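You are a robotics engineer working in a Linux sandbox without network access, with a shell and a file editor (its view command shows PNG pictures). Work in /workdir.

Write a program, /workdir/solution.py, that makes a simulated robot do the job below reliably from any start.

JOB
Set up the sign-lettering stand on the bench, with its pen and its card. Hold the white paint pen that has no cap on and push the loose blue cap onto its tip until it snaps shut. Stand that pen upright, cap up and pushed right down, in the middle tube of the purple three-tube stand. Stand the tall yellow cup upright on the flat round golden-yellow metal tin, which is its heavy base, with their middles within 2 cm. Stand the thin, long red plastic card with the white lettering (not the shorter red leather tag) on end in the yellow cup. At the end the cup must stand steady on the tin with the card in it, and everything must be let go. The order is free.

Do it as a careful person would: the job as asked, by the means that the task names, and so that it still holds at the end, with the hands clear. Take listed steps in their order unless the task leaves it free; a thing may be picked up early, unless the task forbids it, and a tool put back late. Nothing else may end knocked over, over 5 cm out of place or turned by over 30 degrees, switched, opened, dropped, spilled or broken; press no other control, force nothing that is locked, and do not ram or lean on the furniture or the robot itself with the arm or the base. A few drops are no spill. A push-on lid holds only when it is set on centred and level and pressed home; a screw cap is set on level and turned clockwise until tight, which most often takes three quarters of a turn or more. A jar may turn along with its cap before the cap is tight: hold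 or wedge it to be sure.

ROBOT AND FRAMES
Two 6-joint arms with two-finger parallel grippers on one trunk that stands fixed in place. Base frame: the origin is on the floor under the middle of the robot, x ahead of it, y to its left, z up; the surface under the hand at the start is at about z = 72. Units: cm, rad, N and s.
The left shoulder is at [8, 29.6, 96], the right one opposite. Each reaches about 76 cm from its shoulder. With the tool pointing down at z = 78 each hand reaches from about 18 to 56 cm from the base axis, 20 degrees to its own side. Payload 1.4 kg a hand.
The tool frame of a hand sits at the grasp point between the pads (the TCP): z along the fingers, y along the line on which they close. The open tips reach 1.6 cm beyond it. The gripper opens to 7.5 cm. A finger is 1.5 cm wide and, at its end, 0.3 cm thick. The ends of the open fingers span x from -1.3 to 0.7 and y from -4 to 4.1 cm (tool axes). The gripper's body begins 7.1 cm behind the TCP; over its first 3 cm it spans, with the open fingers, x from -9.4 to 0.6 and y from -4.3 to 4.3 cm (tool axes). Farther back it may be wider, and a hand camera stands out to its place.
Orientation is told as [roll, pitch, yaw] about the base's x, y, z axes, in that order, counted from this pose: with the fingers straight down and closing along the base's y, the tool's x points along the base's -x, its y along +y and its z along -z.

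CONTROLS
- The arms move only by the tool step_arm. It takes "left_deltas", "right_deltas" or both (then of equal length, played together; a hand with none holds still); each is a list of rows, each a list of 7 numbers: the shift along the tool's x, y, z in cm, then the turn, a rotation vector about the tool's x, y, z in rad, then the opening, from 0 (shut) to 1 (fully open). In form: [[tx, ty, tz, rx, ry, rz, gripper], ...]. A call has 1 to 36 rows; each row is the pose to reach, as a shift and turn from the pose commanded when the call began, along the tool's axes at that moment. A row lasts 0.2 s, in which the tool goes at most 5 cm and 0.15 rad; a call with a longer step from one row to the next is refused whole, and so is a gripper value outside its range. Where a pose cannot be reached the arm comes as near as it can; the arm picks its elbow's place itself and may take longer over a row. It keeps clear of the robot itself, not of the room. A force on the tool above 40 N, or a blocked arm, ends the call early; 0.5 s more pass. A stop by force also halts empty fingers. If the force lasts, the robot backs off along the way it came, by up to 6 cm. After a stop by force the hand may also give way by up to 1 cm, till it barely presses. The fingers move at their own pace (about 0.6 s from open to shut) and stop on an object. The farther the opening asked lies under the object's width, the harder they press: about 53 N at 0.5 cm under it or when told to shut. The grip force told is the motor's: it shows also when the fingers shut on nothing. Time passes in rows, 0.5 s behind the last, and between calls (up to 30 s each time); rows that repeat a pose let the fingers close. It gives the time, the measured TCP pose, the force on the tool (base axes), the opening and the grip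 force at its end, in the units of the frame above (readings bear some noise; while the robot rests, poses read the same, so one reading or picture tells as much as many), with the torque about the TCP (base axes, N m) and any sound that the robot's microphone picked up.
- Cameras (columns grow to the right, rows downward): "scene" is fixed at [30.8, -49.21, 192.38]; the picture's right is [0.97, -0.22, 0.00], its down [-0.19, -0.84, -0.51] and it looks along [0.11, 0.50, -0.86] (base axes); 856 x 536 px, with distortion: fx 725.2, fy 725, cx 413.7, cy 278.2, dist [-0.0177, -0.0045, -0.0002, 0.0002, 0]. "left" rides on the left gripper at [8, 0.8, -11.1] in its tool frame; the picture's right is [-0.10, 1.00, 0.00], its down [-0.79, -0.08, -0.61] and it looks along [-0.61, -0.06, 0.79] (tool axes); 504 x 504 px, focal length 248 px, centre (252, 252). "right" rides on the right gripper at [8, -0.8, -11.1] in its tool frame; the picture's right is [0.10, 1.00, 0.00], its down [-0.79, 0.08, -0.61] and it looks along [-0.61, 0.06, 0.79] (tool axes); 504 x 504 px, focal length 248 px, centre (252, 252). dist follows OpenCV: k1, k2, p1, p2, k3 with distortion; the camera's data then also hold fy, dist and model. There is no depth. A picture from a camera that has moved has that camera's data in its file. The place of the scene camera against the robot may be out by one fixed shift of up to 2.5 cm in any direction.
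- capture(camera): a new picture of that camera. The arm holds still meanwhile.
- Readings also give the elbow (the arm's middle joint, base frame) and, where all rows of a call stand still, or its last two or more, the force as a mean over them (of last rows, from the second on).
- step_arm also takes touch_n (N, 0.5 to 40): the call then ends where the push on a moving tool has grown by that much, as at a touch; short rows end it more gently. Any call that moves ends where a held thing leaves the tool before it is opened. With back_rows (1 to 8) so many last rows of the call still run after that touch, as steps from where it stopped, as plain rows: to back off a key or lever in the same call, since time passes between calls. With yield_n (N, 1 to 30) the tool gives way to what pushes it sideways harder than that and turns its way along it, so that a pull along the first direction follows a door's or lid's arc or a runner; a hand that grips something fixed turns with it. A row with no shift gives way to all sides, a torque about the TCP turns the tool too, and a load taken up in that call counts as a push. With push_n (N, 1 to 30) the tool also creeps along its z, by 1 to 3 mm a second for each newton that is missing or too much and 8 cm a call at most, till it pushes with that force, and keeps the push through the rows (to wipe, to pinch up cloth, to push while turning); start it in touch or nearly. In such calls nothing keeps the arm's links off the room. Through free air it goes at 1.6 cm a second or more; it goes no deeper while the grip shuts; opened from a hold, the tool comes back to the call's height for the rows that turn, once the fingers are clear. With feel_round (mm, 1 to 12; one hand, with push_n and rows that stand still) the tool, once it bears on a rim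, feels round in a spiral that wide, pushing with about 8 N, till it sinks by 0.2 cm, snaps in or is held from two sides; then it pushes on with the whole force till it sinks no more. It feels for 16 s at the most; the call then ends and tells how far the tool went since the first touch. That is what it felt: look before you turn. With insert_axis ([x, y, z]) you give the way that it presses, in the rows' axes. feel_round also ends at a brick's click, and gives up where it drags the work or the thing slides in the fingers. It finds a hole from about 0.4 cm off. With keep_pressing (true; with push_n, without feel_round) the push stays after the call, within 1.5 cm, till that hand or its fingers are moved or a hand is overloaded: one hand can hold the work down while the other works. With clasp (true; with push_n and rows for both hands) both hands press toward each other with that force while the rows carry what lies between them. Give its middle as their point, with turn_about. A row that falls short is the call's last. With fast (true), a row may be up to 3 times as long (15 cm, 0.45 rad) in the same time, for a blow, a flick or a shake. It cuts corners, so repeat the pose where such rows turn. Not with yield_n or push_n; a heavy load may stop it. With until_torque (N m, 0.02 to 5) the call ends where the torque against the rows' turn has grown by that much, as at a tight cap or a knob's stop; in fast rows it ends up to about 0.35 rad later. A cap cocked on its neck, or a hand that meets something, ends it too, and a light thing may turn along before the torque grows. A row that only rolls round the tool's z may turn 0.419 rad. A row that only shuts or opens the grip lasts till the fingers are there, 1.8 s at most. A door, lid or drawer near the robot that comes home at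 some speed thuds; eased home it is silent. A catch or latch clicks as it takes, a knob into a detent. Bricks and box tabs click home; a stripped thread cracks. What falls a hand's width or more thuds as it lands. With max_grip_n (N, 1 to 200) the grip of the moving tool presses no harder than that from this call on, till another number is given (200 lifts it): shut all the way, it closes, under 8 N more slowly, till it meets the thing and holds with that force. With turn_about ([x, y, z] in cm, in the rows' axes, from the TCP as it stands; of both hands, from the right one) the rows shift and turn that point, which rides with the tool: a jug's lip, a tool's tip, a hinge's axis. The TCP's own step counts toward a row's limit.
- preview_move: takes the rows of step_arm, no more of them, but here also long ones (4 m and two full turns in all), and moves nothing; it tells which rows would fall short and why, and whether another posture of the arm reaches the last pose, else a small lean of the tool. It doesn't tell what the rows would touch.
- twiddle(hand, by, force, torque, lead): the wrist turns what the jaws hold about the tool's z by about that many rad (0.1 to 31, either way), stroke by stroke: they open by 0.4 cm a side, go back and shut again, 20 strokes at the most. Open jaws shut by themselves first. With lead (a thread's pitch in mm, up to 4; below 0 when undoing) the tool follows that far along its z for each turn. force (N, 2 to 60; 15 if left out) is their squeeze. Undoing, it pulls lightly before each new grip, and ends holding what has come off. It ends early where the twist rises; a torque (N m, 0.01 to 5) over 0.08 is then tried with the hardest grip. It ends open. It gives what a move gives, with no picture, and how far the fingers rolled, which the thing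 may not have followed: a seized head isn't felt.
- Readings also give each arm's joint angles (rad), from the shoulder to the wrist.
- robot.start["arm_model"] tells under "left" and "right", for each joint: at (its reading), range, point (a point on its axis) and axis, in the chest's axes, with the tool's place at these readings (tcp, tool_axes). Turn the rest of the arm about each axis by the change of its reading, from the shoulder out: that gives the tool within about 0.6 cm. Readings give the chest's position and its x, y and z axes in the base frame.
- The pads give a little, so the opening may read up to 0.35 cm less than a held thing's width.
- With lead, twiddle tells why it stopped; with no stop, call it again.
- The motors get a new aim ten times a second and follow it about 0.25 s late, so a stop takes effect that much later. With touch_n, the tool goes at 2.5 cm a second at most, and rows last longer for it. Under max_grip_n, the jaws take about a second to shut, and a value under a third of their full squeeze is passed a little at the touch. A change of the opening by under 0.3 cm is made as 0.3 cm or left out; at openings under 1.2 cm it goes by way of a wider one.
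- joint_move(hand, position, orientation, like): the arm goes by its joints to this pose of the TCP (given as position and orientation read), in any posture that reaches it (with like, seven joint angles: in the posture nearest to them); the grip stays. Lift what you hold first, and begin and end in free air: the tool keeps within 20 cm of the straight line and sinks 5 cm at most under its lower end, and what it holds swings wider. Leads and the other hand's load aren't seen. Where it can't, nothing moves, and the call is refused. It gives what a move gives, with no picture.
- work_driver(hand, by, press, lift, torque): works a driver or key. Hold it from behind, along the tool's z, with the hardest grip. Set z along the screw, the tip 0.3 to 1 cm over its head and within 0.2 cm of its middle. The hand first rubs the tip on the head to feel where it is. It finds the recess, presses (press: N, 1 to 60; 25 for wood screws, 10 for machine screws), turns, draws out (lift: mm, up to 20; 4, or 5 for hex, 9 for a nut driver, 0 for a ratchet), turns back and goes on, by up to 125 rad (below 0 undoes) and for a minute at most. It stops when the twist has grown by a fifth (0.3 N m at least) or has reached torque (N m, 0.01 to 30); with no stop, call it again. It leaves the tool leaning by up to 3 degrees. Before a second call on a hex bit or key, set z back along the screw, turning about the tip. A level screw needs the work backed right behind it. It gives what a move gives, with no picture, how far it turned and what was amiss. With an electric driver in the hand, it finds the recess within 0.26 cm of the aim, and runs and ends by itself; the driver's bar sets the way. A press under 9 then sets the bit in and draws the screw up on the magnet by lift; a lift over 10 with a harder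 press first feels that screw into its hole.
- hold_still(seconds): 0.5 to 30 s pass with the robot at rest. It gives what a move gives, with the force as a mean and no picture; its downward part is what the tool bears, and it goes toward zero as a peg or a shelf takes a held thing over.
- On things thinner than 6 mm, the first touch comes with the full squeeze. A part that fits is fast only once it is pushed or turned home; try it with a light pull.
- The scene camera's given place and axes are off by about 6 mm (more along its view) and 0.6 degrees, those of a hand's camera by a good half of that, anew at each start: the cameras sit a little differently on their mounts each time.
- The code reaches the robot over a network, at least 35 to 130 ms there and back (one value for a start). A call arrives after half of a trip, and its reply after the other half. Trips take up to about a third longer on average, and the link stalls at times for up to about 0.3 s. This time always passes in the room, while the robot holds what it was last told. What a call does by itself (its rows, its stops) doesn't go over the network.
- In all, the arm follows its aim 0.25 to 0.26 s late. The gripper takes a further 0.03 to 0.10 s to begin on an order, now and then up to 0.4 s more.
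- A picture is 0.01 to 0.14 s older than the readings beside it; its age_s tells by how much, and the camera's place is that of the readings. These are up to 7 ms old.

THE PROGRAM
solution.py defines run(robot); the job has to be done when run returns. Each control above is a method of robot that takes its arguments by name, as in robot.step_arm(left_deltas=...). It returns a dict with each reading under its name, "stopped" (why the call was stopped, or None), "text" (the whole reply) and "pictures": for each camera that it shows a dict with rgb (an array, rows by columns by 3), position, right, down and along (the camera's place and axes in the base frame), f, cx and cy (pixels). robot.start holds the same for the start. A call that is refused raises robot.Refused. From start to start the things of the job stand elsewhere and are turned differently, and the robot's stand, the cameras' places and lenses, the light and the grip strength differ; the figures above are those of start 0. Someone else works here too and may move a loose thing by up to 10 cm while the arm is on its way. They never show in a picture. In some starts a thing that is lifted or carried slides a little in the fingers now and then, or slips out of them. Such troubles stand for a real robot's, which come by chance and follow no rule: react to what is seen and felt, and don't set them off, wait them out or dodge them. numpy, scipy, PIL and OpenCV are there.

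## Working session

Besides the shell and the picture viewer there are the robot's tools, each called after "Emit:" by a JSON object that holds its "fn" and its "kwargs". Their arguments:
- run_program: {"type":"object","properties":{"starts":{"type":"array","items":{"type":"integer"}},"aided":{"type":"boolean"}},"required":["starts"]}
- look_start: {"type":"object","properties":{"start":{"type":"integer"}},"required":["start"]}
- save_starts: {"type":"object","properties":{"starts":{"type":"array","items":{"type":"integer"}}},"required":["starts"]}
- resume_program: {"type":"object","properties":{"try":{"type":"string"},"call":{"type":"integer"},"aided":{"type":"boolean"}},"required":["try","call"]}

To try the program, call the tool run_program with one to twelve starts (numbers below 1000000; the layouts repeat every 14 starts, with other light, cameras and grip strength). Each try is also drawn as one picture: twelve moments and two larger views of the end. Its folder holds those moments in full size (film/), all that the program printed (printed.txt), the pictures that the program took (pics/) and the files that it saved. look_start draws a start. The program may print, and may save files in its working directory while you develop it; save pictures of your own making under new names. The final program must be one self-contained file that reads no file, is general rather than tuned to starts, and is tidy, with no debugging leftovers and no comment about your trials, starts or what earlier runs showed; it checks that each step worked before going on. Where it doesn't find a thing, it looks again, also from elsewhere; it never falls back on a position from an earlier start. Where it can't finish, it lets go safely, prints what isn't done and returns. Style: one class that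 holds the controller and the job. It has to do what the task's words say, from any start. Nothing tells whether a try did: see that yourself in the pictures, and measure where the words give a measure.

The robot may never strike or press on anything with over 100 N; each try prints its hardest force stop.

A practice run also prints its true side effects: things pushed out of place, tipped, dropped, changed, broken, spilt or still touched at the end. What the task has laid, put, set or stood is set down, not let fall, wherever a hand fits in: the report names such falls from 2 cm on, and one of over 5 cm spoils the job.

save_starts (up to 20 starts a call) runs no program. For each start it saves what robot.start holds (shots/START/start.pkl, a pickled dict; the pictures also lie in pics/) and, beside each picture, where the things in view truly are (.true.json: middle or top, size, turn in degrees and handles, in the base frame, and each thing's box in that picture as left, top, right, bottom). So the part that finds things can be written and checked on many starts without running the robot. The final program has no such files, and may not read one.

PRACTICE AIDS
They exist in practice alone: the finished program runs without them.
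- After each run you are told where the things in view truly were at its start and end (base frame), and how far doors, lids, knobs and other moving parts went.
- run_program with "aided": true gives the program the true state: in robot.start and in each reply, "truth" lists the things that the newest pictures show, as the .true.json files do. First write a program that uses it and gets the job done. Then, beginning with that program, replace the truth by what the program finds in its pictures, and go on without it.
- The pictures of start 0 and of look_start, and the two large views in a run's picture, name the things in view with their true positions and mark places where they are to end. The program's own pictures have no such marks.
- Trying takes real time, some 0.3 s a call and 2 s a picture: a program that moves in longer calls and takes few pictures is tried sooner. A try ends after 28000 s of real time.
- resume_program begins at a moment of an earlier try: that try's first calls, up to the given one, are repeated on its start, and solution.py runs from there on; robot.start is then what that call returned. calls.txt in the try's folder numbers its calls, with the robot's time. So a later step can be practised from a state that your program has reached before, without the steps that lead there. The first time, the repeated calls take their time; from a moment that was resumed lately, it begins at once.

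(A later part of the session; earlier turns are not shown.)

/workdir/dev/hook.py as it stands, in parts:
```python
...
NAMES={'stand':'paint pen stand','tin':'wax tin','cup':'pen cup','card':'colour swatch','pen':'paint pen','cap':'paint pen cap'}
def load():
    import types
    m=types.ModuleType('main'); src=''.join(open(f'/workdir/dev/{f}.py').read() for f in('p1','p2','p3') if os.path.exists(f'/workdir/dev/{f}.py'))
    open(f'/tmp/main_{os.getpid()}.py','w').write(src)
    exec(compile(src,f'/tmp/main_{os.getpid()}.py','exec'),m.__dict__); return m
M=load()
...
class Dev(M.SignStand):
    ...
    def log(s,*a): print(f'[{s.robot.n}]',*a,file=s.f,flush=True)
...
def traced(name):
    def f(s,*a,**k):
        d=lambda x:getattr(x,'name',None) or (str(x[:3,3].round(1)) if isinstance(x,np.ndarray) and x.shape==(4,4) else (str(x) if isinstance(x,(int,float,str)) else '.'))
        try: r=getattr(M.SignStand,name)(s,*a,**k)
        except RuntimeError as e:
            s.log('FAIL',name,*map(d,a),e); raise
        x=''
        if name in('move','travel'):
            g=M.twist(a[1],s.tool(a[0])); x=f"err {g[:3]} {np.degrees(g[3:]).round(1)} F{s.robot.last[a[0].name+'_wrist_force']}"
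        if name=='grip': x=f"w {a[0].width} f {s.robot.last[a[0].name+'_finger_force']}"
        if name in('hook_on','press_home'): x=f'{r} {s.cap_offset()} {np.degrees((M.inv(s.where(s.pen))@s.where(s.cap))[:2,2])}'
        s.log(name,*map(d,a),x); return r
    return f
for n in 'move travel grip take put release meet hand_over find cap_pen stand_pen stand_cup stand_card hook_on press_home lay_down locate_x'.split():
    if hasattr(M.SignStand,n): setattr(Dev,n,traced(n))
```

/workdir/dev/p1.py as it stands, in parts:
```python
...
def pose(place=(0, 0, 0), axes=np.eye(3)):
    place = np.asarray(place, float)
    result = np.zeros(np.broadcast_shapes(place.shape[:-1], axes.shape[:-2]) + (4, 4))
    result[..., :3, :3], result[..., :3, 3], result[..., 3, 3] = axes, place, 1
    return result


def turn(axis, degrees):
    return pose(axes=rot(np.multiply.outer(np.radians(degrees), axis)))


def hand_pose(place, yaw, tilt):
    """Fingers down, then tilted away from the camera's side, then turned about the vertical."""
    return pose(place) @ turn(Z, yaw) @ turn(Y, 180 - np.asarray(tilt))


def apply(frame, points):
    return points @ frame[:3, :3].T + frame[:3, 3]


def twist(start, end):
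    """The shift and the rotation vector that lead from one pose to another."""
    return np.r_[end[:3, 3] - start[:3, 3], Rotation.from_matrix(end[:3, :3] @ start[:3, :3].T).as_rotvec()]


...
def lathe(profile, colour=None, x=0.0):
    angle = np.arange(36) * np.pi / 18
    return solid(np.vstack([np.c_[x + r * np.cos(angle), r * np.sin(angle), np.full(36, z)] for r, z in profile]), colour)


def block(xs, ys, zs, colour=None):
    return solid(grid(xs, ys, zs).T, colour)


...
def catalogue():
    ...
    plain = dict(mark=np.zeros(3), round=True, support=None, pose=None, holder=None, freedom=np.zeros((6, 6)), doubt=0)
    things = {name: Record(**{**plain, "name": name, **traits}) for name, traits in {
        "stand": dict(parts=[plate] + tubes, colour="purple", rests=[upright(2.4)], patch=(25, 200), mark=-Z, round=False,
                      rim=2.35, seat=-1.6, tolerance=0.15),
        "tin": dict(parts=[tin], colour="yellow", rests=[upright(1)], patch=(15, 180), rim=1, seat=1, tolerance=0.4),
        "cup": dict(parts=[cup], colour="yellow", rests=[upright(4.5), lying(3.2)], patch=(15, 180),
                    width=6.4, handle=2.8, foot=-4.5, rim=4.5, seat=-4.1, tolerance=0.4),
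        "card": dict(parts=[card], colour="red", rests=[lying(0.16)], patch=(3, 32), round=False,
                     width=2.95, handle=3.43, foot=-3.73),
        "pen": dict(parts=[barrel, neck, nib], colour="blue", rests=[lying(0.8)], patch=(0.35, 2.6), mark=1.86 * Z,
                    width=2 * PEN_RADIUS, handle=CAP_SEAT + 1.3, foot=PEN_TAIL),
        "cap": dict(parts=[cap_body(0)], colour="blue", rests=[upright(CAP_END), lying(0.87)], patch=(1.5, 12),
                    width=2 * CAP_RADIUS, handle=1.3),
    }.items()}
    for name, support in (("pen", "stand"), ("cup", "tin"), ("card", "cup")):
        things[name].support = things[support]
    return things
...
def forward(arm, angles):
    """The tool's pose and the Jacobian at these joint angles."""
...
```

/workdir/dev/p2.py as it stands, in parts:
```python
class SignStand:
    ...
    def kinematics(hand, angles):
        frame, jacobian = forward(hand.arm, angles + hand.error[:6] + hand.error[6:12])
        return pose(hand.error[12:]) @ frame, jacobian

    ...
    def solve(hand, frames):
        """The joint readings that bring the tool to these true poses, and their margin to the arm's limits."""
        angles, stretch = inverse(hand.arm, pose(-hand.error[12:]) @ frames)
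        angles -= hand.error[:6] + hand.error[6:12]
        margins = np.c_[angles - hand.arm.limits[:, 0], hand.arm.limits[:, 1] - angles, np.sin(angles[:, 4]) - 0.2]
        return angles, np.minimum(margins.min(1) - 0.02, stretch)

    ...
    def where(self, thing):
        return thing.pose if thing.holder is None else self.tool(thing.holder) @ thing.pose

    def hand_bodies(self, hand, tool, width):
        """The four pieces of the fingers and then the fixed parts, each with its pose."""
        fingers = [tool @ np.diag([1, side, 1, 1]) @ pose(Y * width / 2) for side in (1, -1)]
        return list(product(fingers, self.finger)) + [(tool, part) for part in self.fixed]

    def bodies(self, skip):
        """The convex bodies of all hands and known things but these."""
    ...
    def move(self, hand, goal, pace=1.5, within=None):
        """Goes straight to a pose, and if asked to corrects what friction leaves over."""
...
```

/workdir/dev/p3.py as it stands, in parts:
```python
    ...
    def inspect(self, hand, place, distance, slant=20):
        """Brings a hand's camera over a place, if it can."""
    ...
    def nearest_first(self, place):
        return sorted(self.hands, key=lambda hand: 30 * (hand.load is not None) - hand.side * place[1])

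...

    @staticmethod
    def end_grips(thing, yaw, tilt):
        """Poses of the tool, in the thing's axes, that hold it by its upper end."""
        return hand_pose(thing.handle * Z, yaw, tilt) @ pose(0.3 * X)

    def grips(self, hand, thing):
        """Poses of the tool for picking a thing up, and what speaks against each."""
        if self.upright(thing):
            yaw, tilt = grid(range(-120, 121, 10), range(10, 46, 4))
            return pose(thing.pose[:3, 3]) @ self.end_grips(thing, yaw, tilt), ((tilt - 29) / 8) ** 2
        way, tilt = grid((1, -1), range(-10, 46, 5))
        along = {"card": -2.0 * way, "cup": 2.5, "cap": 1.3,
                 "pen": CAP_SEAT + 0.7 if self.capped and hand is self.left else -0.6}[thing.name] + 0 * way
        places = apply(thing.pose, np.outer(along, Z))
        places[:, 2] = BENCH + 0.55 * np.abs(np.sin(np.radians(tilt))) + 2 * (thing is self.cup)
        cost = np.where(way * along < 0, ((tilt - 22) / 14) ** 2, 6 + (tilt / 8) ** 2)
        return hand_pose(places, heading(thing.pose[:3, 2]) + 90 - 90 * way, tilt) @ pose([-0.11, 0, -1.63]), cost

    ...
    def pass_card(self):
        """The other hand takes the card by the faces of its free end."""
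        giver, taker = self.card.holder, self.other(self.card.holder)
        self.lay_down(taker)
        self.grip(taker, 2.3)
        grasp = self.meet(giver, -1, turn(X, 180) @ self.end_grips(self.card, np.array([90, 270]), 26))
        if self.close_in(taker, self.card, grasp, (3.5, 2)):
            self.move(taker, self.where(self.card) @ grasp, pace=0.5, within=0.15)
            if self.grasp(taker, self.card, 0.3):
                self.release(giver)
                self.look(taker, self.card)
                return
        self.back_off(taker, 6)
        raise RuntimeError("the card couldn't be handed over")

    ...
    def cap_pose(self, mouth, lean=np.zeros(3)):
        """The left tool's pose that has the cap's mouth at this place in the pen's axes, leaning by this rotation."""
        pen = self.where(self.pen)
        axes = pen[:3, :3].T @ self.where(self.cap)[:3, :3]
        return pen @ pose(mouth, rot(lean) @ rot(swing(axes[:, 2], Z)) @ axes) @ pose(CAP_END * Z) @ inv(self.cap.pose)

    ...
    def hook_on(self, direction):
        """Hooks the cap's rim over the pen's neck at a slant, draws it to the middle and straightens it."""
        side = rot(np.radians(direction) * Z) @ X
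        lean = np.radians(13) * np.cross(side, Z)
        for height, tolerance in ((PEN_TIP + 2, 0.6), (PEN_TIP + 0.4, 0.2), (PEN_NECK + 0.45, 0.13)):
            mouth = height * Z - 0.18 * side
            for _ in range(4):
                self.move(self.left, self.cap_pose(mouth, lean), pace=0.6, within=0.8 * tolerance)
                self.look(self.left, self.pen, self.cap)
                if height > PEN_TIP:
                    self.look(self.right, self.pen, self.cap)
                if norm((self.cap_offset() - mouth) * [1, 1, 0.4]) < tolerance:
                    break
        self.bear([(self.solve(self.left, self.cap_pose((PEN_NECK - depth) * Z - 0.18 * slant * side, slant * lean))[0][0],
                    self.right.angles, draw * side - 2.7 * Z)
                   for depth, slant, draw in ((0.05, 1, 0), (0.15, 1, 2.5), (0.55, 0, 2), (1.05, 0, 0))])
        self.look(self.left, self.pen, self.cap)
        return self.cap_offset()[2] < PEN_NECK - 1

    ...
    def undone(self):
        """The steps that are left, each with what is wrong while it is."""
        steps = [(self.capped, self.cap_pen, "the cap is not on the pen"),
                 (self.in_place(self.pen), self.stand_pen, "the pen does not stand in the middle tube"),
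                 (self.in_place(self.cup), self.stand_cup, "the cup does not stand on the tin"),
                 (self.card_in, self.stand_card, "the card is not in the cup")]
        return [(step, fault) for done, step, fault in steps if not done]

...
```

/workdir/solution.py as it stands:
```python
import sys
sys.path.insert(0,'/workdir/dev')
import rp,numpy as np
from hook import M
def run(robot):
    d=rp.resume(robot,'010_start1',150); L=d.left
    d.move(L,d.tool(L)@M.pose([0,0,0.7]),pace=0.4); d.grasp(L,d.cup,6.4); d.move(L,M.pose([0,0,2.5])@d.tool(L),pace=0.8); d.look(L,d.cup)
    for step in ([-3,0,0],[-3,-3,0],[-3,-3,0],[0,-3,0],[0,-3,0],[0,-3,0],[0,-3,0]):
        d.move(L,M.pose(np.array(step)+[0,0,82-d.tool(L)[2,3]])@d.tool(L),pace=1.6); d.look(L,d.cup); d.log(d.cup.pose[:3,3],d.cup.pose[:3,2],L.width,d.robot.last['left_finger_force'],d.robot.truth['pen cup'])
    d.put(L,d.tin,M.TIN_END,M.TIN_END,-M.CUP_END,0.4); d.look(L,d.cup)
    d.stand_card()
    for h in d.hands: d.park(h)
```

```bash
cd /workdir; python3 - <<'EOF'
import pickle,glob,json,numpy as np,sys
sys.path.insert(0,'/workdir/dev')
C={}
job={"paint pen","paint pen cap","paint pen stand","paint pen stand middle well","pen cup","wax tin","colour swatch","pen tub"}
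def add(t,st):
    if t['name'] not in job and 'centre' in t and 'size' in t and len(t['size'])==3:
        c=np.array(t['centre'])-[st[0],st[1],0]
        if c[0]<25 and abs(c[1])<80: C[(t['name'],tuple(np.round(c/2)))]=(t['name'],c,t['size'],t['yaw'],t.get('tilt'),t['foot_top_z'])
for f in glob.glob('/workdir/runs/00[5-9]_start1/st/*.pkl')+glob.glob('/workdir/runs/01*_start1/st/*.pkl'):
    for t in pickle.load(open(f,'rb'))['truth'].values(): add(t,[54,10])
L={}
for s in range(14):
    T=[t for c in('scene','left','right') for t in json.load(open(f'shots/{s}/pics/000_{c}.true.json'))['things']]
    D={t['name']:t for t in T}; L[s]={k:D[k] for k in job if k in D}
    for t in T: add(t,D['paint pen stand']['centre'])
for v in sorted(C.values(),key=lambda v:v[1][1]):
    if v[1][1]>-16: print(*v)
pickle.dump((list(C.values()),L),open('/workdir/dev/clutter.pkl','wb'))
EOF
cat > dev/dry.py <<'EOF'
"kinematic dry run: dry.py layouts [nperturb]"
import sys,pickle,time,io,contextlib;sys.path.insert(0,'/workdir/dev')
import numpy as np
from hook import M,NAMES
from numpy.linalg import inv,norm
np.set_printoptions(precision=1,suppress=True,linewidth=200)
CL,LAY=pickle.load(open('/workdir/dev/clutter.pkl','rb'))
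class R:
    class Refused(Exception): pass
class Dry(M.SignStand):
    def __init__(s,k,rng=None,which=None,mode=None):
        r=R(); r.start=pickle.load(open(f'/workdir/shots/{k}/start.pkl','rb')); super().__init__(r)
        L=LAY[k]; st=np.array(L['paint pen stand']['centre'])*[1,1,0]; s.t=0; s.note_=[]; s.ctx=[]; s.mode=mode
        s.cl=[(n,M.pose(np.r_[(c+st)[:2],0])@M.turn(M.Z,yaw),M.block((-z[0]/2,z[0]/2),(-z[1]/2,z[1]/2),f) if abs(z[0]-z[1])>0.3 else M.lathe([(z[0]/2,f[0]),(z[0]/2,f[1])])) for n,c,z,yaw,tilt,f in CL]
        s.edge=st[0]-21
        for t in s.things:
            T=L[NAMES[t.name]]; yaw={'pen':T['yaw']-90,'stand':0}.get(t.name,T['yaw'])
            t.pose=M.pose(np.r_[T['centre'][:2],72])@M.turn(M.Z,yaw)@t.rests[0]
        s.desc=''
        if which:
            t=getattr(s,which); p0=t.pose
            for _ in range(200):
                d=rng.normal(size=2); d*=rng.uniform(4,10)/norm(d); yaw=rng.uniform(-30,30) if mode!='drop' else rng.uniform(-180,180)
                t.pose=M.pose(np.r_[p0[:2,3]+d,72])@M.turn(M.Z,yaw)@M.pose(axes=p0[:3,:3],place=[0,0,p0[2,3]-72])
                if mode=='drop': t.pose=M.pose(np.r_[p0[:2,3]+d,72])@M.turn(M.Z,yaw)@t.rests[-1]
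                pts=np.vstack([M.apply(t.pose,p.cover) for p in t.parts])
                if pts[:,0].min()>s.edge and s.dist(pts,[(f,p) for f,p in s.bodies([t,*s.hands])]+[(f,p) for n,f,p in s.cl]).min()>1: break
            s.desc=f'{which} {d} {yaw:.0f}'
        s.worst={}
    def dist(s,pts,obs):
        out=[]
        for f,p in obs:
            pl=p.planes@inv(f); out.append((pts@pl[:,:3].T+pl[:,3]).max(1).min() if norm(pts[:,:2]-f[:2,3],axis=1).min()<14 else 9)
        return np.array(out)
    def study(s,*a): return True
    def look(s,hand,*w):
        for t in s.things: t.doubt=0
        s.t+=1; return True
    def red_in_cup(s):
        return any(s.inspect(h,M.apply(s.cup.pose,s.cup.rim*M.Z),9,slant=0) for h in s.nearest_first(s.cup.pose[:3,3]))
    def trim(s,*a): pass
    def press_home(s): return True
    def hook_on(s,d):
        for dd in (0,180,90,270):
            side=M.rot(np.radians(dd)*M.Z)@M.X; lean=np.radians(13)*np.cross(side,M.Z)
            for h in (M.PEN_TIP+2,M.PEN_NECK):
                if s.solve(s.left,s.cap_pose(h*M.Z,lean))[1][0]<-0.015: s.note_.append(f'hook{dd} unreachable')
        s.move(s.left,s.cap_pose(M.PEN_SHOULDER*M.Z)); return True
    def grasp(s,hand,thing,width):
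        s.w=width; return super().grasp(hand,thing,width)
    def drive(s,paths,**o):
        for hand,path in paths:
            prev=M.forward(hand.arm,hand.aim)[0]
            for row in path:
                f=M.forward(hand.arm,row)[0]; g=M.twist(prev,f); prev=f
                if norm(g[:3])>5 or norm(g[3:])>0.15: s.note_.append(f'ROW {norm(g[:3]):.1f} {norm(g[3:]):.2f}')
            for row in path[::2]:
                tool=s.kinematics(hand,row)[0]
                pts=np.vstack([M.apply(f,p.cover) for f,p in s.hand_bodies(hand,tool,hand.width)]+([M.apply(tool@hand.load.pose,p.cover) for p in hand.load.parts] if hand.load else []))
                if pts[:,2].min()<84:
                    d=s.dist(pts,[(f,p) for n,f,p in s.cl])
                    if d.min()<1: k=(s.cl[d.argmin()][0],'/'.join(s.ctx)); s.worst[k]=min(s.worst.get(k,9),round(float(d.min()),1))
            hand.aim=hand.angles=np.array(path[-1]); s.t+=0.2*len(path)+0.6
            hand.width=hand.opening if hand.opening>0 else (hand.width if hand.load else s.w)
def wrap(n):
    def f(s,*a,**k):
        s.ctx.append(n+':'+','.join(x.name for x in a if hasattr(x,'name')))
        if n in('lay_down',) and a[0].load or n in('pass_card',): s.note_.append(s.ctx[-1])
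        if VERB: print('  '*len(s.ctx),s.ctx[-1])
        try: return getattr(M.SignStand,n)(s,*a,**k)
        except RuntimeError as e:
            if not hasattr(e,'c'): e.c=1; s.note_.append(f"FAIL {'/'.join(s.ctx)}: {e}")
            raise
        finally: s.ctx.pop()
    f.__name__=n; return f
VERB=False
for n in 'take put meet pass_card lay_down make_way park inspect cap_pen stand_pen stand_cup stand_card'.split(): setattr(Dry,n,wrap(n))
def one(a):
    k,seed,which,mode=a; t0=time.time()
    d=Dry(k,np.random.default_rng(seed),which,mode)
    with contextlib.redirect_stdout(io.StringIO() if not VERB else sys.stdout): d.run()
    n=[]
    for x in d.note_:
        if x not in n and x not in('lay_down:right','pass_card:'): n.append(x)
    return f"{k}/{seed} {d.desc} {'ok' if not d.undone() else 'UNDONE'} t{d.t:.0f} cpu{time.time()-t0:.0f} p{d.note_.count('pass_card:')} l{sum(x.startswith('lay') for x in d.note_)} {n[:4]} {d.worst or ''}"
if __name__=='__main__':
    from multiprocessing import Pool
    ks=eval(sys.argv[1]); jobs=[(k,0,None,None) for k in ks]
    if len(sys.argv)>2: jobs=[(k,100*k+i,w,sys.argv[4] if len(sys.argv)>4 else None) for w in sys.argv[2].split(',') for k in ks for i in eval(sys.argv[3])]
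    if len(jobs)==1: VERB=True; print(one(jobs[0]))
    else:
        with Pool(2) as P:
            for r in P.imap(one,jobs): print(r,flush=True)
EOF
export OMP_NUM_THREADS=1 OPENBLAS_NUM_THREADS=1; time python3 dev/dry.py 'range(14)'
```

```text
brass insert [  6.5 -15.5  72.6] [1.2, 1.2, 1.2] -92.0 0 [72.0, 73.2]
printed mount [ 7.  -8.5 72.9] [5.0, 3.6, 1.8] -88.0 0 [72.0, 73.8]
printed mount [13.  -8.  72.9] [5.0, 3.6, 1.8] -95.0 0 [72.0, 73.8]
paint pot cap [18.5 -0.5 77.2] [2.6, 2.6, 1.3] -88.0 0 [76.6, 77.9]
paint pot cap [13.5  2.5 77.2] [2.6, 2.6, 1.3] -92.0 0 [76.6, 77.9]
paint pot [13.5  2.5 74.7] [3.0, 3.0, 5.5] -92.0 0 [72.0, 77.5]
paint pot cap [19.   5.  77.2] [2.6, 2.6, 1.3] -95.0 0 [76.6, 77.9]
paint pot [19.   5.  74.7] [3.0, 3.0, 5.5] -95.0 0 [72.0, 77.5]
printed vase [11.1 17.1 76.5] [6.1, 6.2, 9.0] 20.0 0 [72.0, 81.0]
printed vase [11.2 28.  76.5] [6.1, 6.2, 9.0] 0.0 0 [72.0, 81.0]
game turret [ 0.  40.  74.8] [3.8, 3.6, 5.6] -95.0 0 [72.0, 77.6]
toy rocket [ 9.  42.  75.7] [4.2, 4.2, 7.5] -95.0 0 [72.0, 79.5]
game turret [-6.  46.  74.8] [3.8, 3.6, 5.6] -88.0 0 [72.0, 77.6]
0/0  ok t276 cpu3 p1 l1 ['hook90 unreachable'] 
1/0  ok t269 cpu3 p1 l1 [] 
2/0  ok t265 cpu2 p1 l1 [] 
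3/0  ok t276 cpu2 p1 l1 ['hook90 unreachable'] 
4/0  ok t277 cpu2 p1 l1 [] 
5/0  ok t267 cpu2 p1 l1 [] 
6/0  ok t312 cpu3 p2 l1 [] 
7/0  ok t274 cpu2 p1 l1 [] 
8/0  ok t265 cpu2 p1 l1 [] 
9/0  ok t272 cpu2 p1 l1 [] 
10/0  ok t322 cpu3 p2 l1 [] 
11/0  ok t273 cpu3 p1 l1 ['hook90 unreachable'] 
12/0  ok t272 cpu2 p1 l1 ['hook90 unreachable'] 
13/0  ok t298 cpu2 p2 l1 [] 
real	0m17.377s
user	0m31.964s
sys	0m1.551s
```

```bash
cd /workdir; export OMP_NUM_THREADS=1 OPENBLAS_NUM_THREADS=1; cat > /tmp/a.py <<'EOF'
import sys;sys.path.insert(0,'/workdir/dev')
from dry import *
np.set_printoptions(precision=2)
for k in (0,6,10,13,5,7):
    d=Dry(k); out=[]
    for tilt in (26,30,34,38,42):
        yaws=np.arange(0,360,4)
        m=np.min([d.solve(d.right,M.hand_pose(np.r_[d.tin.pose[:2,3],z],yaws,tilt)@M.pose([0.3,0,0]))[1] for z in (81.6,92.4)],0)
        out.append(m.max())
    print(k,d.tin.pose[:2,3],np.array(out), [round(d.solve(d.right,M.hand_pose(np.r_[d.tin.pose[:2,3],z],yaws,26))[1].max(),2) for z in (81.6,86,90,92.4)])
EOF
python3 /tmp/a.py
```

```text
0 [48.9  4. ] [0.17 0.42 0.66 0.78 0.78] [np.float64(0.6), np.float64(0.45), np.float64(0.26), np.float64(0.13)]
6 [53.   4.6] [-0.35 -0.08  0.18  0.43  0.67] [np.float64(0.07), np.float64(-0.08), np.float64(-0.26), np.float64(-0.4)]
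10 [51.7  2.9] [-0.05  0.21  0.46  0.7   0.78] [np.float64(0.37), np.float64(0.22), np.float64(0.04), np.float64(-0.1)]
13 [49.2  5.7] [-0.01  0.25  0.49  0.73  0.78] [np.float64(0.41), np.float64(0.26), np.float64(0.08), np.float64(-0.06)]
5 [49.8 -1.3] [0.49 0.73 0.78 0.78 0.78] [np.float64(0.78), np.float64(0.77), np.float64(0.58), np.float64(0.45)]
7 [48.8 -1.7] [0.63 0.78 0.78 0.78 0.78] [np.float64(0.78), np.float64(0.78), np.float64(0.72), np.float64(0.58)]
```

```bash
cd /workdir; export OMP_NUM_THREADS=1 OPENBLAS_NUM_THREADS=1; python3 - <<'EOF'
p=open('dev/p3.py').read()
p=p.replace('''    @staticmethod
    def end_grips(thing, yaw, tilt):
        """Poses of the tool, in the thing's axes, that hold it by its upper end."""
        return hand_pose(thing.handle * Z, yaw, tilt) @ pose(0.3 * X)

''','')
p=p.replace('''            return pose(thing.pose[:3, 3]) @ self.end_grips(thing, yaw, tilt), ((tilt - 29) / 8) ** 2''','''            return hand_pose(apply(thing.pose, thing.handle * Z), yaw, tilt) @ pose(0.3 * X), ((tilt - 29) / 8) ** 2''')
p=p.replace('''turn(X, 180) @ self.end_grips(self.card, np.array([90, 270]), 26))''','''turn(X, 180) @ hand_pose(self.card.handle * Z, np.array([90, 270]), 33) @ pose(-0.3 * X))''')
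open('dev/p3.py','w').write(p)
p=open('dev/p1.py').read()
p=p.replace("width=2.95, handle=3.43,","width=2.95, handle=3.25,")
open('dev/p1.py','w').write(p)
p=open('dev/dry.py').read()
p=p.replace("        s.move(s.left,s.cap_pose(M.PEN_SHOULDER*M.Z)); return True","        s.move(s.left,s.cap_pose(M.PEN_SHOULDER*M.Z))\n        if MEET: s.note_.append(str([s.where(s.pen)[:3,3],s.where(s.pen)[:3,2],s.left.angles,s.right.angles,[round(float(s.solve(h,s.tool(h))[1][0]),2) for h in s.hands]]).replace('array',''))\n        return True").replace("VERB=False","VERB=False; import os; MEET=os.environ.get('MEET')")
open('dev/dry.py','w').write(p)
EOF
MEET=1 python3 dev/dry.py 'range(14)'; python3 -c "
import pickle,numpy as np;s=pickle.load(open('shots/1/start.pkl','rb'));print(s['arm_model']['left']['range'])"
```

```text
0/0  ok t278 cpu2 p1 l1 ['hook90 unreachable', '[([39.9,  6.9, 83.4]), ([0.5, 0.8, 0.3]), ([0.1, 0.8, 1.5, 0.9, 0.7, 0.7]), ([ 0.5,  1.2,  0.8,  1.1,  0.3, -0.6]), [0.42, 0.1]]'] 
1/0  ok t268 cpu2 p1 l1 ['[([39.9,  6.9, 83.4]), ([0.5, 0.8, 0.3]), ([0.1, 0.8, 1.6, 0.8, 0.8, 0.7]), ([ 0.5,  1.2,  0.8,  1.1,  0.3, -0.6]), [0.46, 0.1]]'] 
2/0  ok t271 cpu2 p1 l1 ['[([40. , -3.1, 83.5]), ([0.5, 0.8, 0.3]), ([0.3, 0.7, 1.7, 0.4, 0.7, 0.9]), ([ 0.3,  0.9,  1.4,  0.9,  0.5, -0.7]), [0.43, 0.28]]'] 
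3/0  ok t279 cpu2 p1 l1 ['hook90 unreachable', '[([39.9,  6.9, 83.4]), ([0.5, 0.8, 0.3]), ([0.1, 0.8, 1.5, 0.9, 0.8, 0.8]), ([ 0.5,  1.2,  0.8,  1.1,  0.3, -0.6]), [0.51, 0.1]]'] 
4/0  ok t273 cpu2 p1 l1 ['[([39.9,  6.9, 83.4]), ([0.5, 0.8, 0.3]), ([0.1, 0.8, 1.6, 0.8, 0.8, 0.7]), ([ 0.5,  1.2,  0.8,  1.1,  0.3, -0.6]), [0.46, 0.1]]'] 
5/0  ok t273 cpu2 p1 l1 ['[([39.9,  6.9, 83.4]), ([0.5, 0.8, 0.3]), ([0.1, 0.8, 1.6, 0.8, 0.8, 0.7]), ([ 0.5,  1.1,  1.2,  0.7,  0.3, -0.4]), [0.46, 0.06]]'] 
6/0  ok t268 cpu2 p1 l1 ['[([40.2, -3.3, 83.5]), ([0.5, 0.8, 0.3]), ([0.3, 0.8, 1.5, 0.5, 0.7, 0.9]), ([ 0.3,  0.9,  1.4,  0.9,  0.5, -0.7]), [0.4, 0.28]]'] 
7/0  ok t279 cpu2 p1 l1 ['[([39.9,  6.9, 83.4]), ([0.5, 0.8, 0.3]), ([0.1, 0.8, 1.6, 0.9, 0.8, 0.8]), ([ 0.5,  1.2,  0.8,  1.1,  0.3, -0.6]), [0.48, 0.1]]'] 
8/0  ok t271 cpu2 p1 l1 ['[([39.9,  6.9, 83.4]), ([0.5, 0.8, 0.3]), ([0.1, 0.8, 1.6, 0.8, 0.8, 0.7]), ([ 0.5,  1.2,  0.8,  1.1,  0.3, -0.6]), [0.46, 0.1]]'] 
9/0  ok t278 cpu2 p1 l1 ['[([39.9,  6.9, 83.4]), ([0.5, 0.8, 0.3]), ([0.1, 0.8, 1.6, 0.8, 0.8, 0.7]), ([ 0.5,  1.1,  1.2,  0.7,  0.3, -0.4]), [0.46, 0.06]]'] 
10/0  ok t277 cpu2 p1 l1 ['[([39.9,  6.9, 83.4]), ([0.5, 0.8, 0.3]), ([0.1, 0.8, 1.5, 0.9, 0.8, 0.8]), ([ 0.5,  1.1,  1.2,  0.7,  0.3, -0.4]), [0.49, 0.06]]'] 
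11/0  ok t269 cpu2 p1 l1 ['hook90 unreachable', '[([39.9,  6.9, 83.4]), ([0.5, 0.8, 0.3]), ([0.1, 0.8, 1.5, 0.9, 0.7, 0.7]), ([ 0.5,  1.2,  0.8,  1.1,  0.3, -0.6]), [0.42, 0.1]]'] 
12/0  ok t272 cpu2 p1 l1 ['hook90 unreachable', '[([39.9,  6.9, 83.4]), ([0.5, 0.8, 0.3]), ([0.1, 0.8, 1.5, 0.9, 0.8, 0.8]), ([ 0.5,  1.2,  0.8,  1.1,  0.3, -0.6]), [0.5, 0.1]]'] 
13/0  ok t271 cpu2 p1 l1 ['[([39.9,  6.9, 83.4]), ([0.5, 0.8, 0.3]), ([0.1, 0.8, 1.5, 0.9, 0.8, 0.8]), ([ 0.5,  1.2,  0.8,  1.1,  0.3, -0.6]), [0.48, 0.1]]'] 
[[-2.58309, 3.01942], [-1.53589, 2.05949], [0.0, 0.0], [0.03491, 3.05433], [-1.53589, 1.53589], [0.03491, 3.10669], [-2.05949, 2.05949]]
```

```bash
cd /workdir; python3 - <<'EOF'
p=open('dev/p3.py').read()
p=p.replace('''        lean = np.radians(13) * np.cross(side, Z)
''','''        lean = np.radians(13) * np.cross(side, Z)
        if self.solve(self.left, self.cap_pose(PEN_TIP * Z, lean))[1][0] < 0.05:
            return False
''')
open('dev/p3.py','w').write(p)
p=open('dev/hook.py').read()
p=p.replace("'move travel grip take put release meet hand_over find cap_pen stand_pen stand_cup stand_card hook_on press_home lay_down locate_x'","'move travel grip take put release meet pass_card find cap_pen stand_pen stand_cup stand_card hook_on press_home lay_down red_in_cup recover fetch'")
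p=p.replace("        s.log(name,*map(d,a),x); return r\n    return f","        if name in('take','red_in_cup'): x=r\n        s.log(name,*map(d,a),x); return r\n    f.__name__=name; return f")
open('dev/hook.py','w').write(p)
EOF
cat > dev/stub.py <<'EOF'
import sys
sys.path.insert(0,'/workdir/dev')
import hook
def run(robot):
    hook.Dev(robot).run()
EOF
cp dev/stub.py solution.py
```

```text
(no output)
```

Emit:
{"fn": "run_program", "kwargs": {"starts": [1,0,2,3], "aided": true}}

```text
start 1: the program ran to its end; ended at 764 s after 719 calls; force stops 0; side effects: none; picture: runs/013_start1/film.png
truly, at the start (base frame, cm): paint pen middle [50.1, -9.9, 72.8], turned 91.0 degrees; paint pen stand middle well top [54.0, 10.0, 72.8], turned 0.0 degrees; pen cup middle [50.1, 33.3, 76.5], turned -119.0 degrees; wax tin middle [46.6, -2.0, 73.0], turned -165.0 degrees; colour swatch middle [51.8, 23.4, 72.2], turned -94.0 degrees; pen tub top [50.1, 33.3, 72.4], turned -119.0 degrees; wheeled stand middle [10.5, 299.0, 33.7], turned 0.0 degrees; paint pen cap middle [48.0, -28.0, 74.0], turned 0.0 degrees; badge front middle [61.2, -48.5, 72.3], turned -88.0 degrees; paint pen stand middle [54.0, 10.0, 74.4], turned 0.0 degrees; badge back middle [61.2, -40.0, 72.3], turned -88.0 degrees; leather key tag middle [63.0, -58.0, 72.2], turned -88.0 degrees; ball bearing middle [60.5, -28.5, 72.3], turned -92.0 degrees; printed vase middle [65.1, 27.1, 76.5], turned 20.0 degrees; badge front middle [68.0, -47.0, 72.3], turned -95.0 degrees; game turret middle [54.0, 50.0, 74.8], turned -95.0 degrees
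truly, at the end (base frame, cm): paint pen middle [50.1, -9.9, 72.8], turned 91.0 degrees; paint pen stand middle well top [54.0, 10.0, 72.8], turned 0.0 degrees; pen cup middle [50.1, 33.3, 76.5], turned -119.0 degrees; wax tin middle [46.6, -2.0, 73.0], turned -165.0 degrees; colour swatch middle [51.8, 23.4, 72.2], turned -94.0 degrees; wheeled stand middle [10.5, 299.0, 33.7], turned 0.0 degrees; paint pen cap middle [42.1, 6.0, 74.0], turned 46.0 degrees; paint pen stand middle [54.0, 10.0, 74.4], turned 0.0 degrees; ball bearing middle [60.5, -28.5, 72.3], turned -92.0 degrees; idler wheel middle [61.2, -20.0, 72.9], turned -88.0 degrees; printed vase middle [65.1, 27.1, 76.5], turned 20.0 degrees; game turret middle [54.0, 50.0, 74.8], turned -95.0 degrees; badge back middle [61.2, -40.0, 72.3], turned -88.0 degrees; ball bearing middle [64.5, -30.0, 72.3], turned -88.0 degrees; game turret middle [48.0, 56.0, 74.8], turned -88.0 degrees; printed vase middle [65.2, 38.0, 76.5], turned 0.0 degrees
truly, parts that move: insert press power switch turns from 0 (shut) to 24 (open) degrees: -0 at the start, -0 to -0 on the way, -0 at the end
cap_pen: the cap couldn't be picked up
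cap_pen: the cap couldn't be picked up
cap_pen: the cap couldn't be picked up
cap_pen: the cap couldn't be picked up
cap_pen: the cap couldn't be picked up
cap_pen: the cap couldn't be picked up
cap_pen: the cap couldn't be picked up
cap_pen: the cap couldn't be picked up
cap_pen: the cap couldn't be picked up
cap_pen: the cap couldn't be picked up
cap_pen: the cap couldn't be picked up
cap_pen: the cap couldn't be picked up
cap_pen: the cap couldn't be picked up
cap_pen: the cap couldn't be picked up
Not done: the cap is not on the pen; the pen does not stand in the middle tube; the cup does not stand on the tin; the card is not in the cup

start 0: the program ran to its end; ended at 724 s after 747 calls; force stops 0; side effects: none; picture: runs/013_start0/film.png
truly, at the start (base frame, cm): paint pen middle [50.1, -4.9, 72.8], turned 91.0 degrees; paint pen stand middle well top [54.0, 15.0, 72.8], turned 0.0 degrees; pen cup middle [52.8, 40.6, 76.5], turned -63.0 degrees; wax tin middle [48.9, 4.0, 73.0], turned 24.0 degrees; colour swatch middle [48.7, 32.1, 72.2], turned -156.0 degrees; paint pen cap middle [48.0, -23.0, 74.0], turned 0.0 degrees; paint pen stand middle [54.0, 15.0, 74.4], turned 0.0 degrees; badge front middle [61.2, -43.5, 72.3], turned -88.0 degrees; badge back middle [61.2, -35.0, 72.3], turned -88.0 degrees; printed vase middle [65.1, 32.1, 76.5], turned 20.0 degrees; paint pot cap middle [67.5, 17.5, 77.2], turned -92.0 degrees; printed mount middle [61.0, 6.5, 72.9], turned -88.0 degrees; ball bearing middle [60.5, -23.5, 72.3], turned -92.0 degrees; leather key tag middle [63.0, -53.0, 72.2], turned -88.0 degrees; paint pot middle [67.5, 17.5, 74.7], turned -92.0 degrees
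truly, at the end (base frame, cm): paint pen middle [50.1, -4.9, 72.8], turned 91.0 degrees; paint pen stand middle well top [54.0, 15.0, 72.8], turned 0.0 degrees; pen cup middle [52.8, 40.6, 76.5], turned -63.0 degrees; wax tin middle [48.9, 4.0, 73.0], turned 24.0 degrees; colour swatch middle [48.7, 32.1, 72.2], turned -156.0 degrees; pen tub top [52.8, 40.6, 72.4], turned -63.0 degrees; paint pen stand middle [54.0, 15.0, 74.4], turned 0.0 degrees; paint pen cap middle [42.3, 0.1, 74.0], turned 14.0 degrees; ball bearing middle [60.5, -23.5, 72.3], turned -92.0 degrees; badge back middle [61.2, -35.0, 72.3], turned -88.0 degrees; idler wheel middle [61.2, -15.0, 72.9], turned -88.0 degrees; printed vase middle [65.1, 32.1, 76.5], turned 20.0 degrees; ball bearing middle [64.5, -25.0, 72.3], turned -88.0 degrees; paint pot cap middle [67.5, 17.5, 77.2], turned -92.0 degrees; badge front middle [61.2, -43.5, 72.3], turned -88.0 degrees; printed mount middle [61.0, 6.5, 72.9], turned -88.0 degrees
truly, parts that move: bench scale tare button slides from 0 (shut) to 3 (open) mm: -0 at the start, -0 to -0 on the way, -0 at the end; insert press power switch turns from 0 (shut) to 24 (open) degrees: -0 at the start, -0 to -0 on the way, -0 at the end
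cap_pen: the cap couldn't be picked up
cap_pen: the cap couldn't be picked up
cap_pen: the cap couldn't be picked up
cap_pen: the cap couldn't be picked up
cap_pen: the cap couldn't be picked up
cap_pen: the cap couldn't be picked up
cap_pen: the cap couldn't be picked up
cap_pen: the cap couldn't be picked up
cap_pen: the cap couldn't be picked up
cap_pen: the cap couldn't be picked up
cap_pen: the cap couldn't be picked up
cap_pen: the cap couldn't be picked up
cap_pen: the cap couldn't be picked up
cap_pen: the cap couldn't be picked up
Not done: the cap is not on the pen; the pen does not stand in the middle tube; the cup does not stand on the tin; the card is not in the cup

start 2: the program ran to its end; ended at 275 s after 179 calls; force stops 0; side effects: none; picture: runs/013_start2/film.png
truly, at the start (base frame, cm): paint pen middle [50.1, -9.9, 72.8], turned 91.0 degrees; paint pen stand middle well top [54.0, 10.0, 72.8], turned 0.0 degrees; pen cup middle [50.1, 28.3, 76.5], turned 107.0 degrees; wax tin middle [49.1, -1.5, 73.0], turned -80.0 degrees; colour swatch middle [38.4, 27.7, 72.2], turned 103.0 degrees; pen tub top [50.1, 28.3, 72.4], turned 107.0 degrees; paint pen cap middle [48.0, -28.0, 74.0], turned 0.0 degrees; paint pen stand middle [54.0, 10.0, 74.4], turned 0.0 degrees; badge back middle [61.2, -40.0, 72.3], turned -88.0 degrees; badge front middle [61.2, -48.5, 72.3], turned -88.0 degrees; ball bearing middle [60.5, -28.5, 72.3], turned -92.0 degrees; printed mount middle [61.0, 1.5, 72.9], turned -88.0 degrees; leather key tag middle [63.0, -58.0, 72.2], turned -88.0 degrees; paint pot cap middle [67.5, 12.5, 77.2], turned -92.0 degrees; printed vase middle [65.1, 27.1, 76.5], turned 20.0 degrees
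truly, at the end (base frame, cm): paint pen middle [54.2, 9.9, 78.9], turned 107.0 degrees; paint pen stand middle well top [54.0, 10.0, 72.8], turned 0.0 degrees; pen cup middle [49.4, -1.5, 78.5], turned 68.0 degrees; wax tin middle [49.1, -1.5, 73.0], turned -80.0 degrees; colour swatch middle [49.6, -1.5, 78.1], turned 112.0 degrees; pen tub top [49.4, -1.5, 74.4], turned 68.0 degrees; paint pen cap middle [54.2, 9.9, 84.3], turned 53.0 degrees; paint pen stand middle [54.0, 10.0, 74.4], turned 0.0 degrees; ball bearing middle [60.5, -28.5, 72.3], turned -92.0 degrees; idler wheel middle [61.2, -20.0, 72.9], turned -88.0 degrees; printed vase middle [65.1, 27.1, 76.5], turned 20.0 degrees; game turret middle [54.0, 50.0, 74.8], turned -95.0 degrees; badge back middle [61.2, -40.0, 72.3], turned -88.0 degrees; ball bearing middle [64.5, -30.0, 72.3], turned -88.0 degrees; printed vase middle [65.2, 38.0, 76.5], turned 0.0 degrees; game turret middle [48.0, 56.0, 74.8], turned -88.0 degrees
truly, parts that move: bench scale tare button slides from 0 (shut) to 3 (open) mm: -0 at the start, -0 to -0 on the way, -0 at the end; insert press power switch turns from 0 (shut) to 24 (open) degrees: -0 at the start, -0 to -0 on the way, -0 at the end; bench scale power switch turns from 0 (shut) to 24 (open) degrees: -0 at the start, -0 to -0 on the way, -0 at the end
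The sign-lettering stand is set up.

start 3: the program ran to its end; ended at 734 s after 705 calls; force stops 0; side effects: none; picture: runs/013_start3/film.png
truly, at the start (base frame, cm): paint pen middle [50.1, -14.9, 72.8], turned 91.0 degrees; paint pen stand middle well top [54.0, 5.0, 72.8], turned 0.0 degrees; pen cup middle [46.4, 26.4, 76.5], turned 45.0 degrees; wax tin middle [47.6, -7.4, 73.0], turned -102.0 degrees; colour swatch middle [37.1, 28.0, 72.2], turned -87.0 degrees; wheeled stand middle [10.5, 294.0, 33.7], turned 0.0 degrees; paint pen stand middle [54.0, 5.0, 74.4], turned 0.0 degrees; paint pen cap middle [48.0, -33.0, 74.0], turned 0.0 degrees; printed vase middle [65.1, 22.1, 76.5], turned 20.0 degrees; badge front middle [61.2, -53.5, 72.3], turned -88.0 degrees; paint pot cap middle [67.5, 7.5, 77.2], turned -92.0 degrees; badge back middle [61.2, -45.0, 72.3], turned -88.0 degrees; printed mount middle [61.0, -3.5, 72.9], turned -88.0 degrees; paint pot middle [67.5, 7.5, 74.7], turned -92.0 degrees; printed vase middle [65.2, 33.0, 76.5], turned 0.0 degrees; game turret middle [54.0, 45.0, 74.8], turned -95.0 degrees
truly, at the end (base frame, cm): paint pen middle [50.1, -14.9, 72.8], turned 91.0 degrees; paint pen stand middle well top [54.0, 5.0, 72.8], turned 0.0 degrees; pen cup middle [46.4, 26.4, 76.5], turned 45.0 degrees; wax tin middle [47.6, -7.4, 73.0], turned -102.0 degrees; colour swatch middle [37.1, 28.0, 72.2], turned -87.0 degrees; wheeled stand middle [10.5, 294.0, 33.7], turned 0.0 degrees; paint pen cap middle [42.0, 2.6, 74.0], turned 41.0 degrees; game turret middle [54.0, 45.0, 74.8], turned -95.0 degrees; idler wheel middle [61.2, -25.0, 72.9], turned -88.0 degrees; game turret middle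 [48.0, 51.0, 74.8], turned -88.0 degrees; ball bearing middle [60.5, -33.5, 72.3], turned -92.0 degrees; paint pen stand middle [54.0, 5.0, 74.4], turned 0.0 degrees; printed vase middle [65.1, 22.1, 76.5], turned 20.0 degrees; printed vase middle [65.2, 33.0, 76.5], turned 0.0 degrees; brass insert middle [60.5, -10.5, 72.6], turned -92.0 degrees; ball bearing middle [64.5, -35.0, 72.3], turned -88.0 degrees
cap_pen: the cap couldn't be picked up
cap_pen: the cap couldn't be picked up
cap_pen: the cap couldn't be picked up
cap_pen: the cap couldn't be picked up
cap_pen: the cap couldn't be picked up
cap_pen: the cap couldn't be picked up
cap_pen: the cap couldn't be picked up
cap_pen: the cap couldn't be picked up
cap_pen: the cap couldn't be picked up
cap_pen: the cap couldn't be picked up
cap_pen: the cap couldn't be picked up
cap_pen: the cap couldn't be picked up
cap_pen: the cap couldn't be picked up
cap_pen: the cap couldn't be picked up
Not done: the cap is not on the pen; the pen does not stand in the middle tube; the cup does not stand on the tin; the card is not in the cup
```

```bash
cd /workdir; sed -n 1,45p runs/013_start1/log.txt | sed 's/array//g; s/  */ /g' | cut -c1-260; grep -n "look l \['cap'\]" runs/013_start0/log.txt | head -4 | cut -c1-260;  grep -n "look l \['cap'\]" runs/013_start3/log.txt | head -4| cut -c1-260
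```

```text
[0] look l [] True 0.3s tin? q0.56 s0.5 m-1 | cup? q1.00 s0.4 m-1 | card q1.00 s1.0 m2[ 0.42 -1.41 -0.04]
[0] look r [] True 0.2s tin? q0.33 s1.0 m-1 | cup? q0.68 s0.4 m-1 | cap q1.00 s1.0 m1[ 0.52 0.87 -0. ]
[1] travel left [44.6 26. 88.5] err [-0.2 0.02 -0.08] [0. 0.4 0.4] F[-1.7, -0.8, 0.6]
[2] look l [] True 0.5s stand q1.00 s1.0 m1[ 0.23 -0.53 0. ] | tin? q0.17 s1.0 m-1 | cup q0.95 s0.9 m4[-0.04 -0.4 -0.01] | card q0.98 s1.0 m1[ 0.09 -0.42 -0.04]
[3] travel right [ 44.6 -24. 88.5] err [-0.07 0.07 -0.07] [-0.1 0. 0.2] F[-2.4, -1.5, -0.2]
[4] look r [] True 0.4s stand? q1.00 s0.2 m-1 | tin q0.97 s0.6 m0[0.3 0.73 0. ] | pen q0.87 s1.0 m2[ 0.34 0.68 -0. ] | cap q1.00 s1.0 m2[0.31 0.56 0. ]
[5] travel right [45.2 -8.2 88.5] err [-0.11 0.06 0.02] [-0.1 0. 0.2] F[-4.2, -3.5, 1.2]
[6] look r [] True 0.1s stand q0.98 s0.8 m3[0.14 0.12 0.02] | tin q0.93 s1.0 m5[ 0.21 0.03 -0.01] | cup q0.85 s1.0 m1[-0.05 0.19 -0.01] | card q0.84 s1.0 m1[ 0.06 0.18 -0.05] | pen q0.88 s1.0 m1[0.27 0. 0. ]
[7] travel left [44.7 13.1 88.5] err [-0.09 -0.07 -0.07] [-0.3 0. 0.1] F[-3.1, 2.0, -1.4]
[8] look l [] True 0.1s stand q1.00 s1.0 m1[0.16 0.08 0.01] | tin q0.96 s1.0 m1[ 0.21 -0.04 0.01] | cup q1.00 s0.3 m1[-0.04 0.17 -0. ] | card q1.00 s1.0 m1[ 0.08 0.15 -0.05] | pen q0.73 s1.0 m1[ 0.28 -0.05 -0.01]
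[8] lay_down left 
[8] take left cap False
[8] lay_down right 
[9] grip right 3.7199999999999998 w 3.7 f 0.1
[10] travel right [ 44.6 -28.1 81.2] err [-0.06 0.08 0.11] [ 0.4 -0. 0.2] F[-0.3, 0.4, 1.9]
[11] look r ['cap'] True 0.1s pen q0.76 s0.9 m25[ 1.02 0.69 -0.03] | cap q1.00 s1.0 m11[ 0.37 -0.12 0.02]
[12] move right [ 42.2 -28.1 85. ] err [ 0.04 0.04 -0.09] [-0.2 -0.2 -0.2] F[3.6, -0.8, -0.7]
[13] look r ['cap'] True 0.1s stand? q0.96 s0.1 m-1 | tin q1.00 s0.3 m1[ 0.24 -0.01 0.01] | pen? q0.72 s1.0 m-1 | cap q1.00 s1.0 m2[ 0.38 -0.14 0.02]
[14] grip right 3.7199999999999998 w 3.7 f 0.0
[15] travel right [ 44.6 -28.1 81.2] err [-0.3 -0.09 -0.11] [0. 0.1 0.2] F[-3.2, 0.7, 0.7]
[16] look r ['cap'] True 0.1s pen q0.72 s0.9 m8[ 0.84 0.48 -0.04] | cap q1.00 s1.0 m3[ 0.37 -0.15 0.02]
[18] move right [ 46.1 -28.2 78.6] err [ 0. -0.11 0.01] [-0.2 -0.1 -0. ] F[-3.6, -0.1, 2.6]
[19] look r ['cap'] True 0.1s pen? q0.64 s0.6 m-1 | cap q1.00 s1.0 m2[ 0.36 -0.13 0.03]
[22] move right [ 47.7 -28.2 75.8] err [ 0.03 -0.08 -0.04] [ 0.2 -0. -0.1] F[1.7, 0.8, -1.0]
[23] look r ['cap'] True 0.1s pen? q0.63 s0.4 m-1 | cap q0.83 s1.0 m2[ 0.35 -0.12 0.03]
[24] move right [ 48.1 -28.1 75.2] err [-0.15 0.06 -0.07] [-0. 0.1 -0. ] F[-3.6, 0.2, 1.4]
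[25] grip right 0 200 w 1.59 f 59.2
[26] move right [ 48.1 -28. 76.7] err [-0.12 -0.08 -0.18] [-0.1 0.3 0.1] F[-0.4, 0.4, -2.5]
[27] look r ['cap'] True 0.1s pen? q0.61 s0.4 m-1 | cap q1.00 s0.4 m0[ 0.26 -0.12 0.09]
[27] take right cap True
[28] travel left [33. 32. 96.] err [ 0.18 -0.04 0.07] [ 0. -0.4 -0.1] F[2.9, -1.0, 1.0]
[30] travel right [42. 5.8 76.6] err [-0.02 -0.1 -0.01] [-0. -0.1 -0.1] F[-6.3, -6.4, 1.7]
[31] look r ['cap'] True 0.1s stand q0.98 s0.5 m3[0.18 0.11 0.01] | tin q1.00 s0.7 m7[ 0.22 -0.02 0.01] | cup? q1.00 s0.2 m-1 | cap q1.00 s0.4 m0[ 0.17 -0.02 -0.07]
[32] move right [42. 5.8 74.9] err [0.08 0.07 0.29] [-0.1 0. -0.1] F[-3.6, -3.8, 2.8]
[34] grip right 3.1900000000000004 w 3.2 f 0.1
[35] move right [40.1 3.4 80.9] err [-0.05 0.04 -0.28] [ 0. 0.2 -0.3] F[1.6, 3.2, -1.2]
[35] release right 
[36] look r ['cap'] True 0.1s stand q1.00 s0.8 m2[0.2 0.12 0. ] | tin q0.93 s1.0 m2[ 0.23 -0.02 0.01] | card q1.00 s0.6 m1[ 0.11 0.21 -0.05] | cap q1.00 s1.0 m1[ 0.17 -0.09 0.01]
[36] lay_down right 
[36] lay_down left 
[37] travel right [ 33. -26. 96.] err [-0.03 -0.1 -0.09] [ 0. -0.3 -0.2] F[-0.3, 0.5, -1.4]
[38] grip left 3.7199999999999998 w 3.7 f 0.1
[39] travel left [38.7 7.2 81.2] err [-0.03 -0.05 0.1 ] [-0. 0. 0.1] F[-0.6, 0.1, 1.4]
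[40] look l ['cap'] True 0.1s stand q0.99 s0.9 m3[0.23 0.09 0.02] | tin q0.97 s0.9 m0[ 0.26 -0.01 0.02] | card q1.00 s0.7 m1[ 0.17 0.16 -0.05] | pen? q0.63 s0.8 m-1 | cap q1.00 s1.0 m1[ 0.23 -0.04 -0.01]
[41] move left [40.2 6.7 78.6] err [-0.02 0.07 0.06] [-0. 0.2 -0.2] F[-2.2, 1.3, 2.0]
40:[38] look l ['cap'] True 0.1s stand q0.96 s0.7 m3[0.59 0.22 0.02] | tin q0.93 s0.7 m3[0.5 0.12 0. ] | card? q0.60 s1.0 m-1 | pen q0.78 s0.9 m1[ 0.47 0.04 -0.01] | cap q1.00 s1.0 m2[0.41 0.1 0.01]
42:[44] look l ['cap'] True 0.1s stand q0.94 s0.6 m1[0.61 0.2 0.02] | tin q0.96 s0.6 m2[0.51 0.11 0.01] | cup q0.91 s0.7 m2[ 0.73 0.47 -0.01] | card? q0.60 s1.0 m-1 | pen? q0.68 s0.9 m-1 | cap q1.00 s1.0 m3[0.42 0.1 0.01]
44:[50] look l ['cap'] False 0.2s stand q0.96 s0.5 m0[0.6 0.19 0.02] | tin q0.76 s0.4 m1[0.5 0.11 0.01] | cup q0.96 s0.5 m3[ 0.7  0.45 -0.01] | card? q0.61 s1.0 m-1 | pen? q0.71 s0.9 m-1 | cap? q0.71 s1.0 m-1
46:[52] look l ['cap'] True 0.1s stand q0.98 s0.6 m1[0.61 0.19 0.02] | tin q1.00 s0.6 m2[0.51 0.11 0.01] | cup q0.88 s0.7 m1[ 0.72 0.44 -0.01] | card? q0.59 s1.0 m-1 | pen q0.75 s0.9 m1[ 0.47 0.02 -0.01] | cap q1.00 s1.0 m3[0.41 0.09 0. ]
39:[36] look l ['cap'] True 0.1s stand q0.97 s0.7 m5[0.21 0.51 0.01] | tin q0.97 s0.8 m1[0.21 0.4 0.03] | pen? q0.72 s0.8 m-1 | cap q1.00 s1.0 m0[0.13 0.39 0. ]
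41:[40] look l ['cap'] True 0.1s stand q0.95 s0.6 m3[0.19 0.52 0.02] | tin q0.96 s0.7 m1[0.2 0.42 0.03] | pen q0.75 s0.6 m2[ 0.26 0.41 -0.03] | cap q1.00 s1.0 m1[0.11 0.4 0. ]
43:[44] look l ['cap'] False 0.2s stand q0.95 s0.5 m1[0.18 0.52 0.02] | tin? q0.65 s0.6 m-1 | pen q0.79 s0.5 m2[ 0.26 0.41 -0.03] | cap? q0.58 s1.0 m-1
45:[46] look l ['cap'] True 0.1s stand q0.95 s0.6 m2[0.17 0.52 0.02] | tin q0.96 s0.7 m1[0.19 0.42 0.03] | pen? q0.71 s0.6 m-1 | cap q1.00 s1.0 m0[ 0.1 0.4 -0. ]
```

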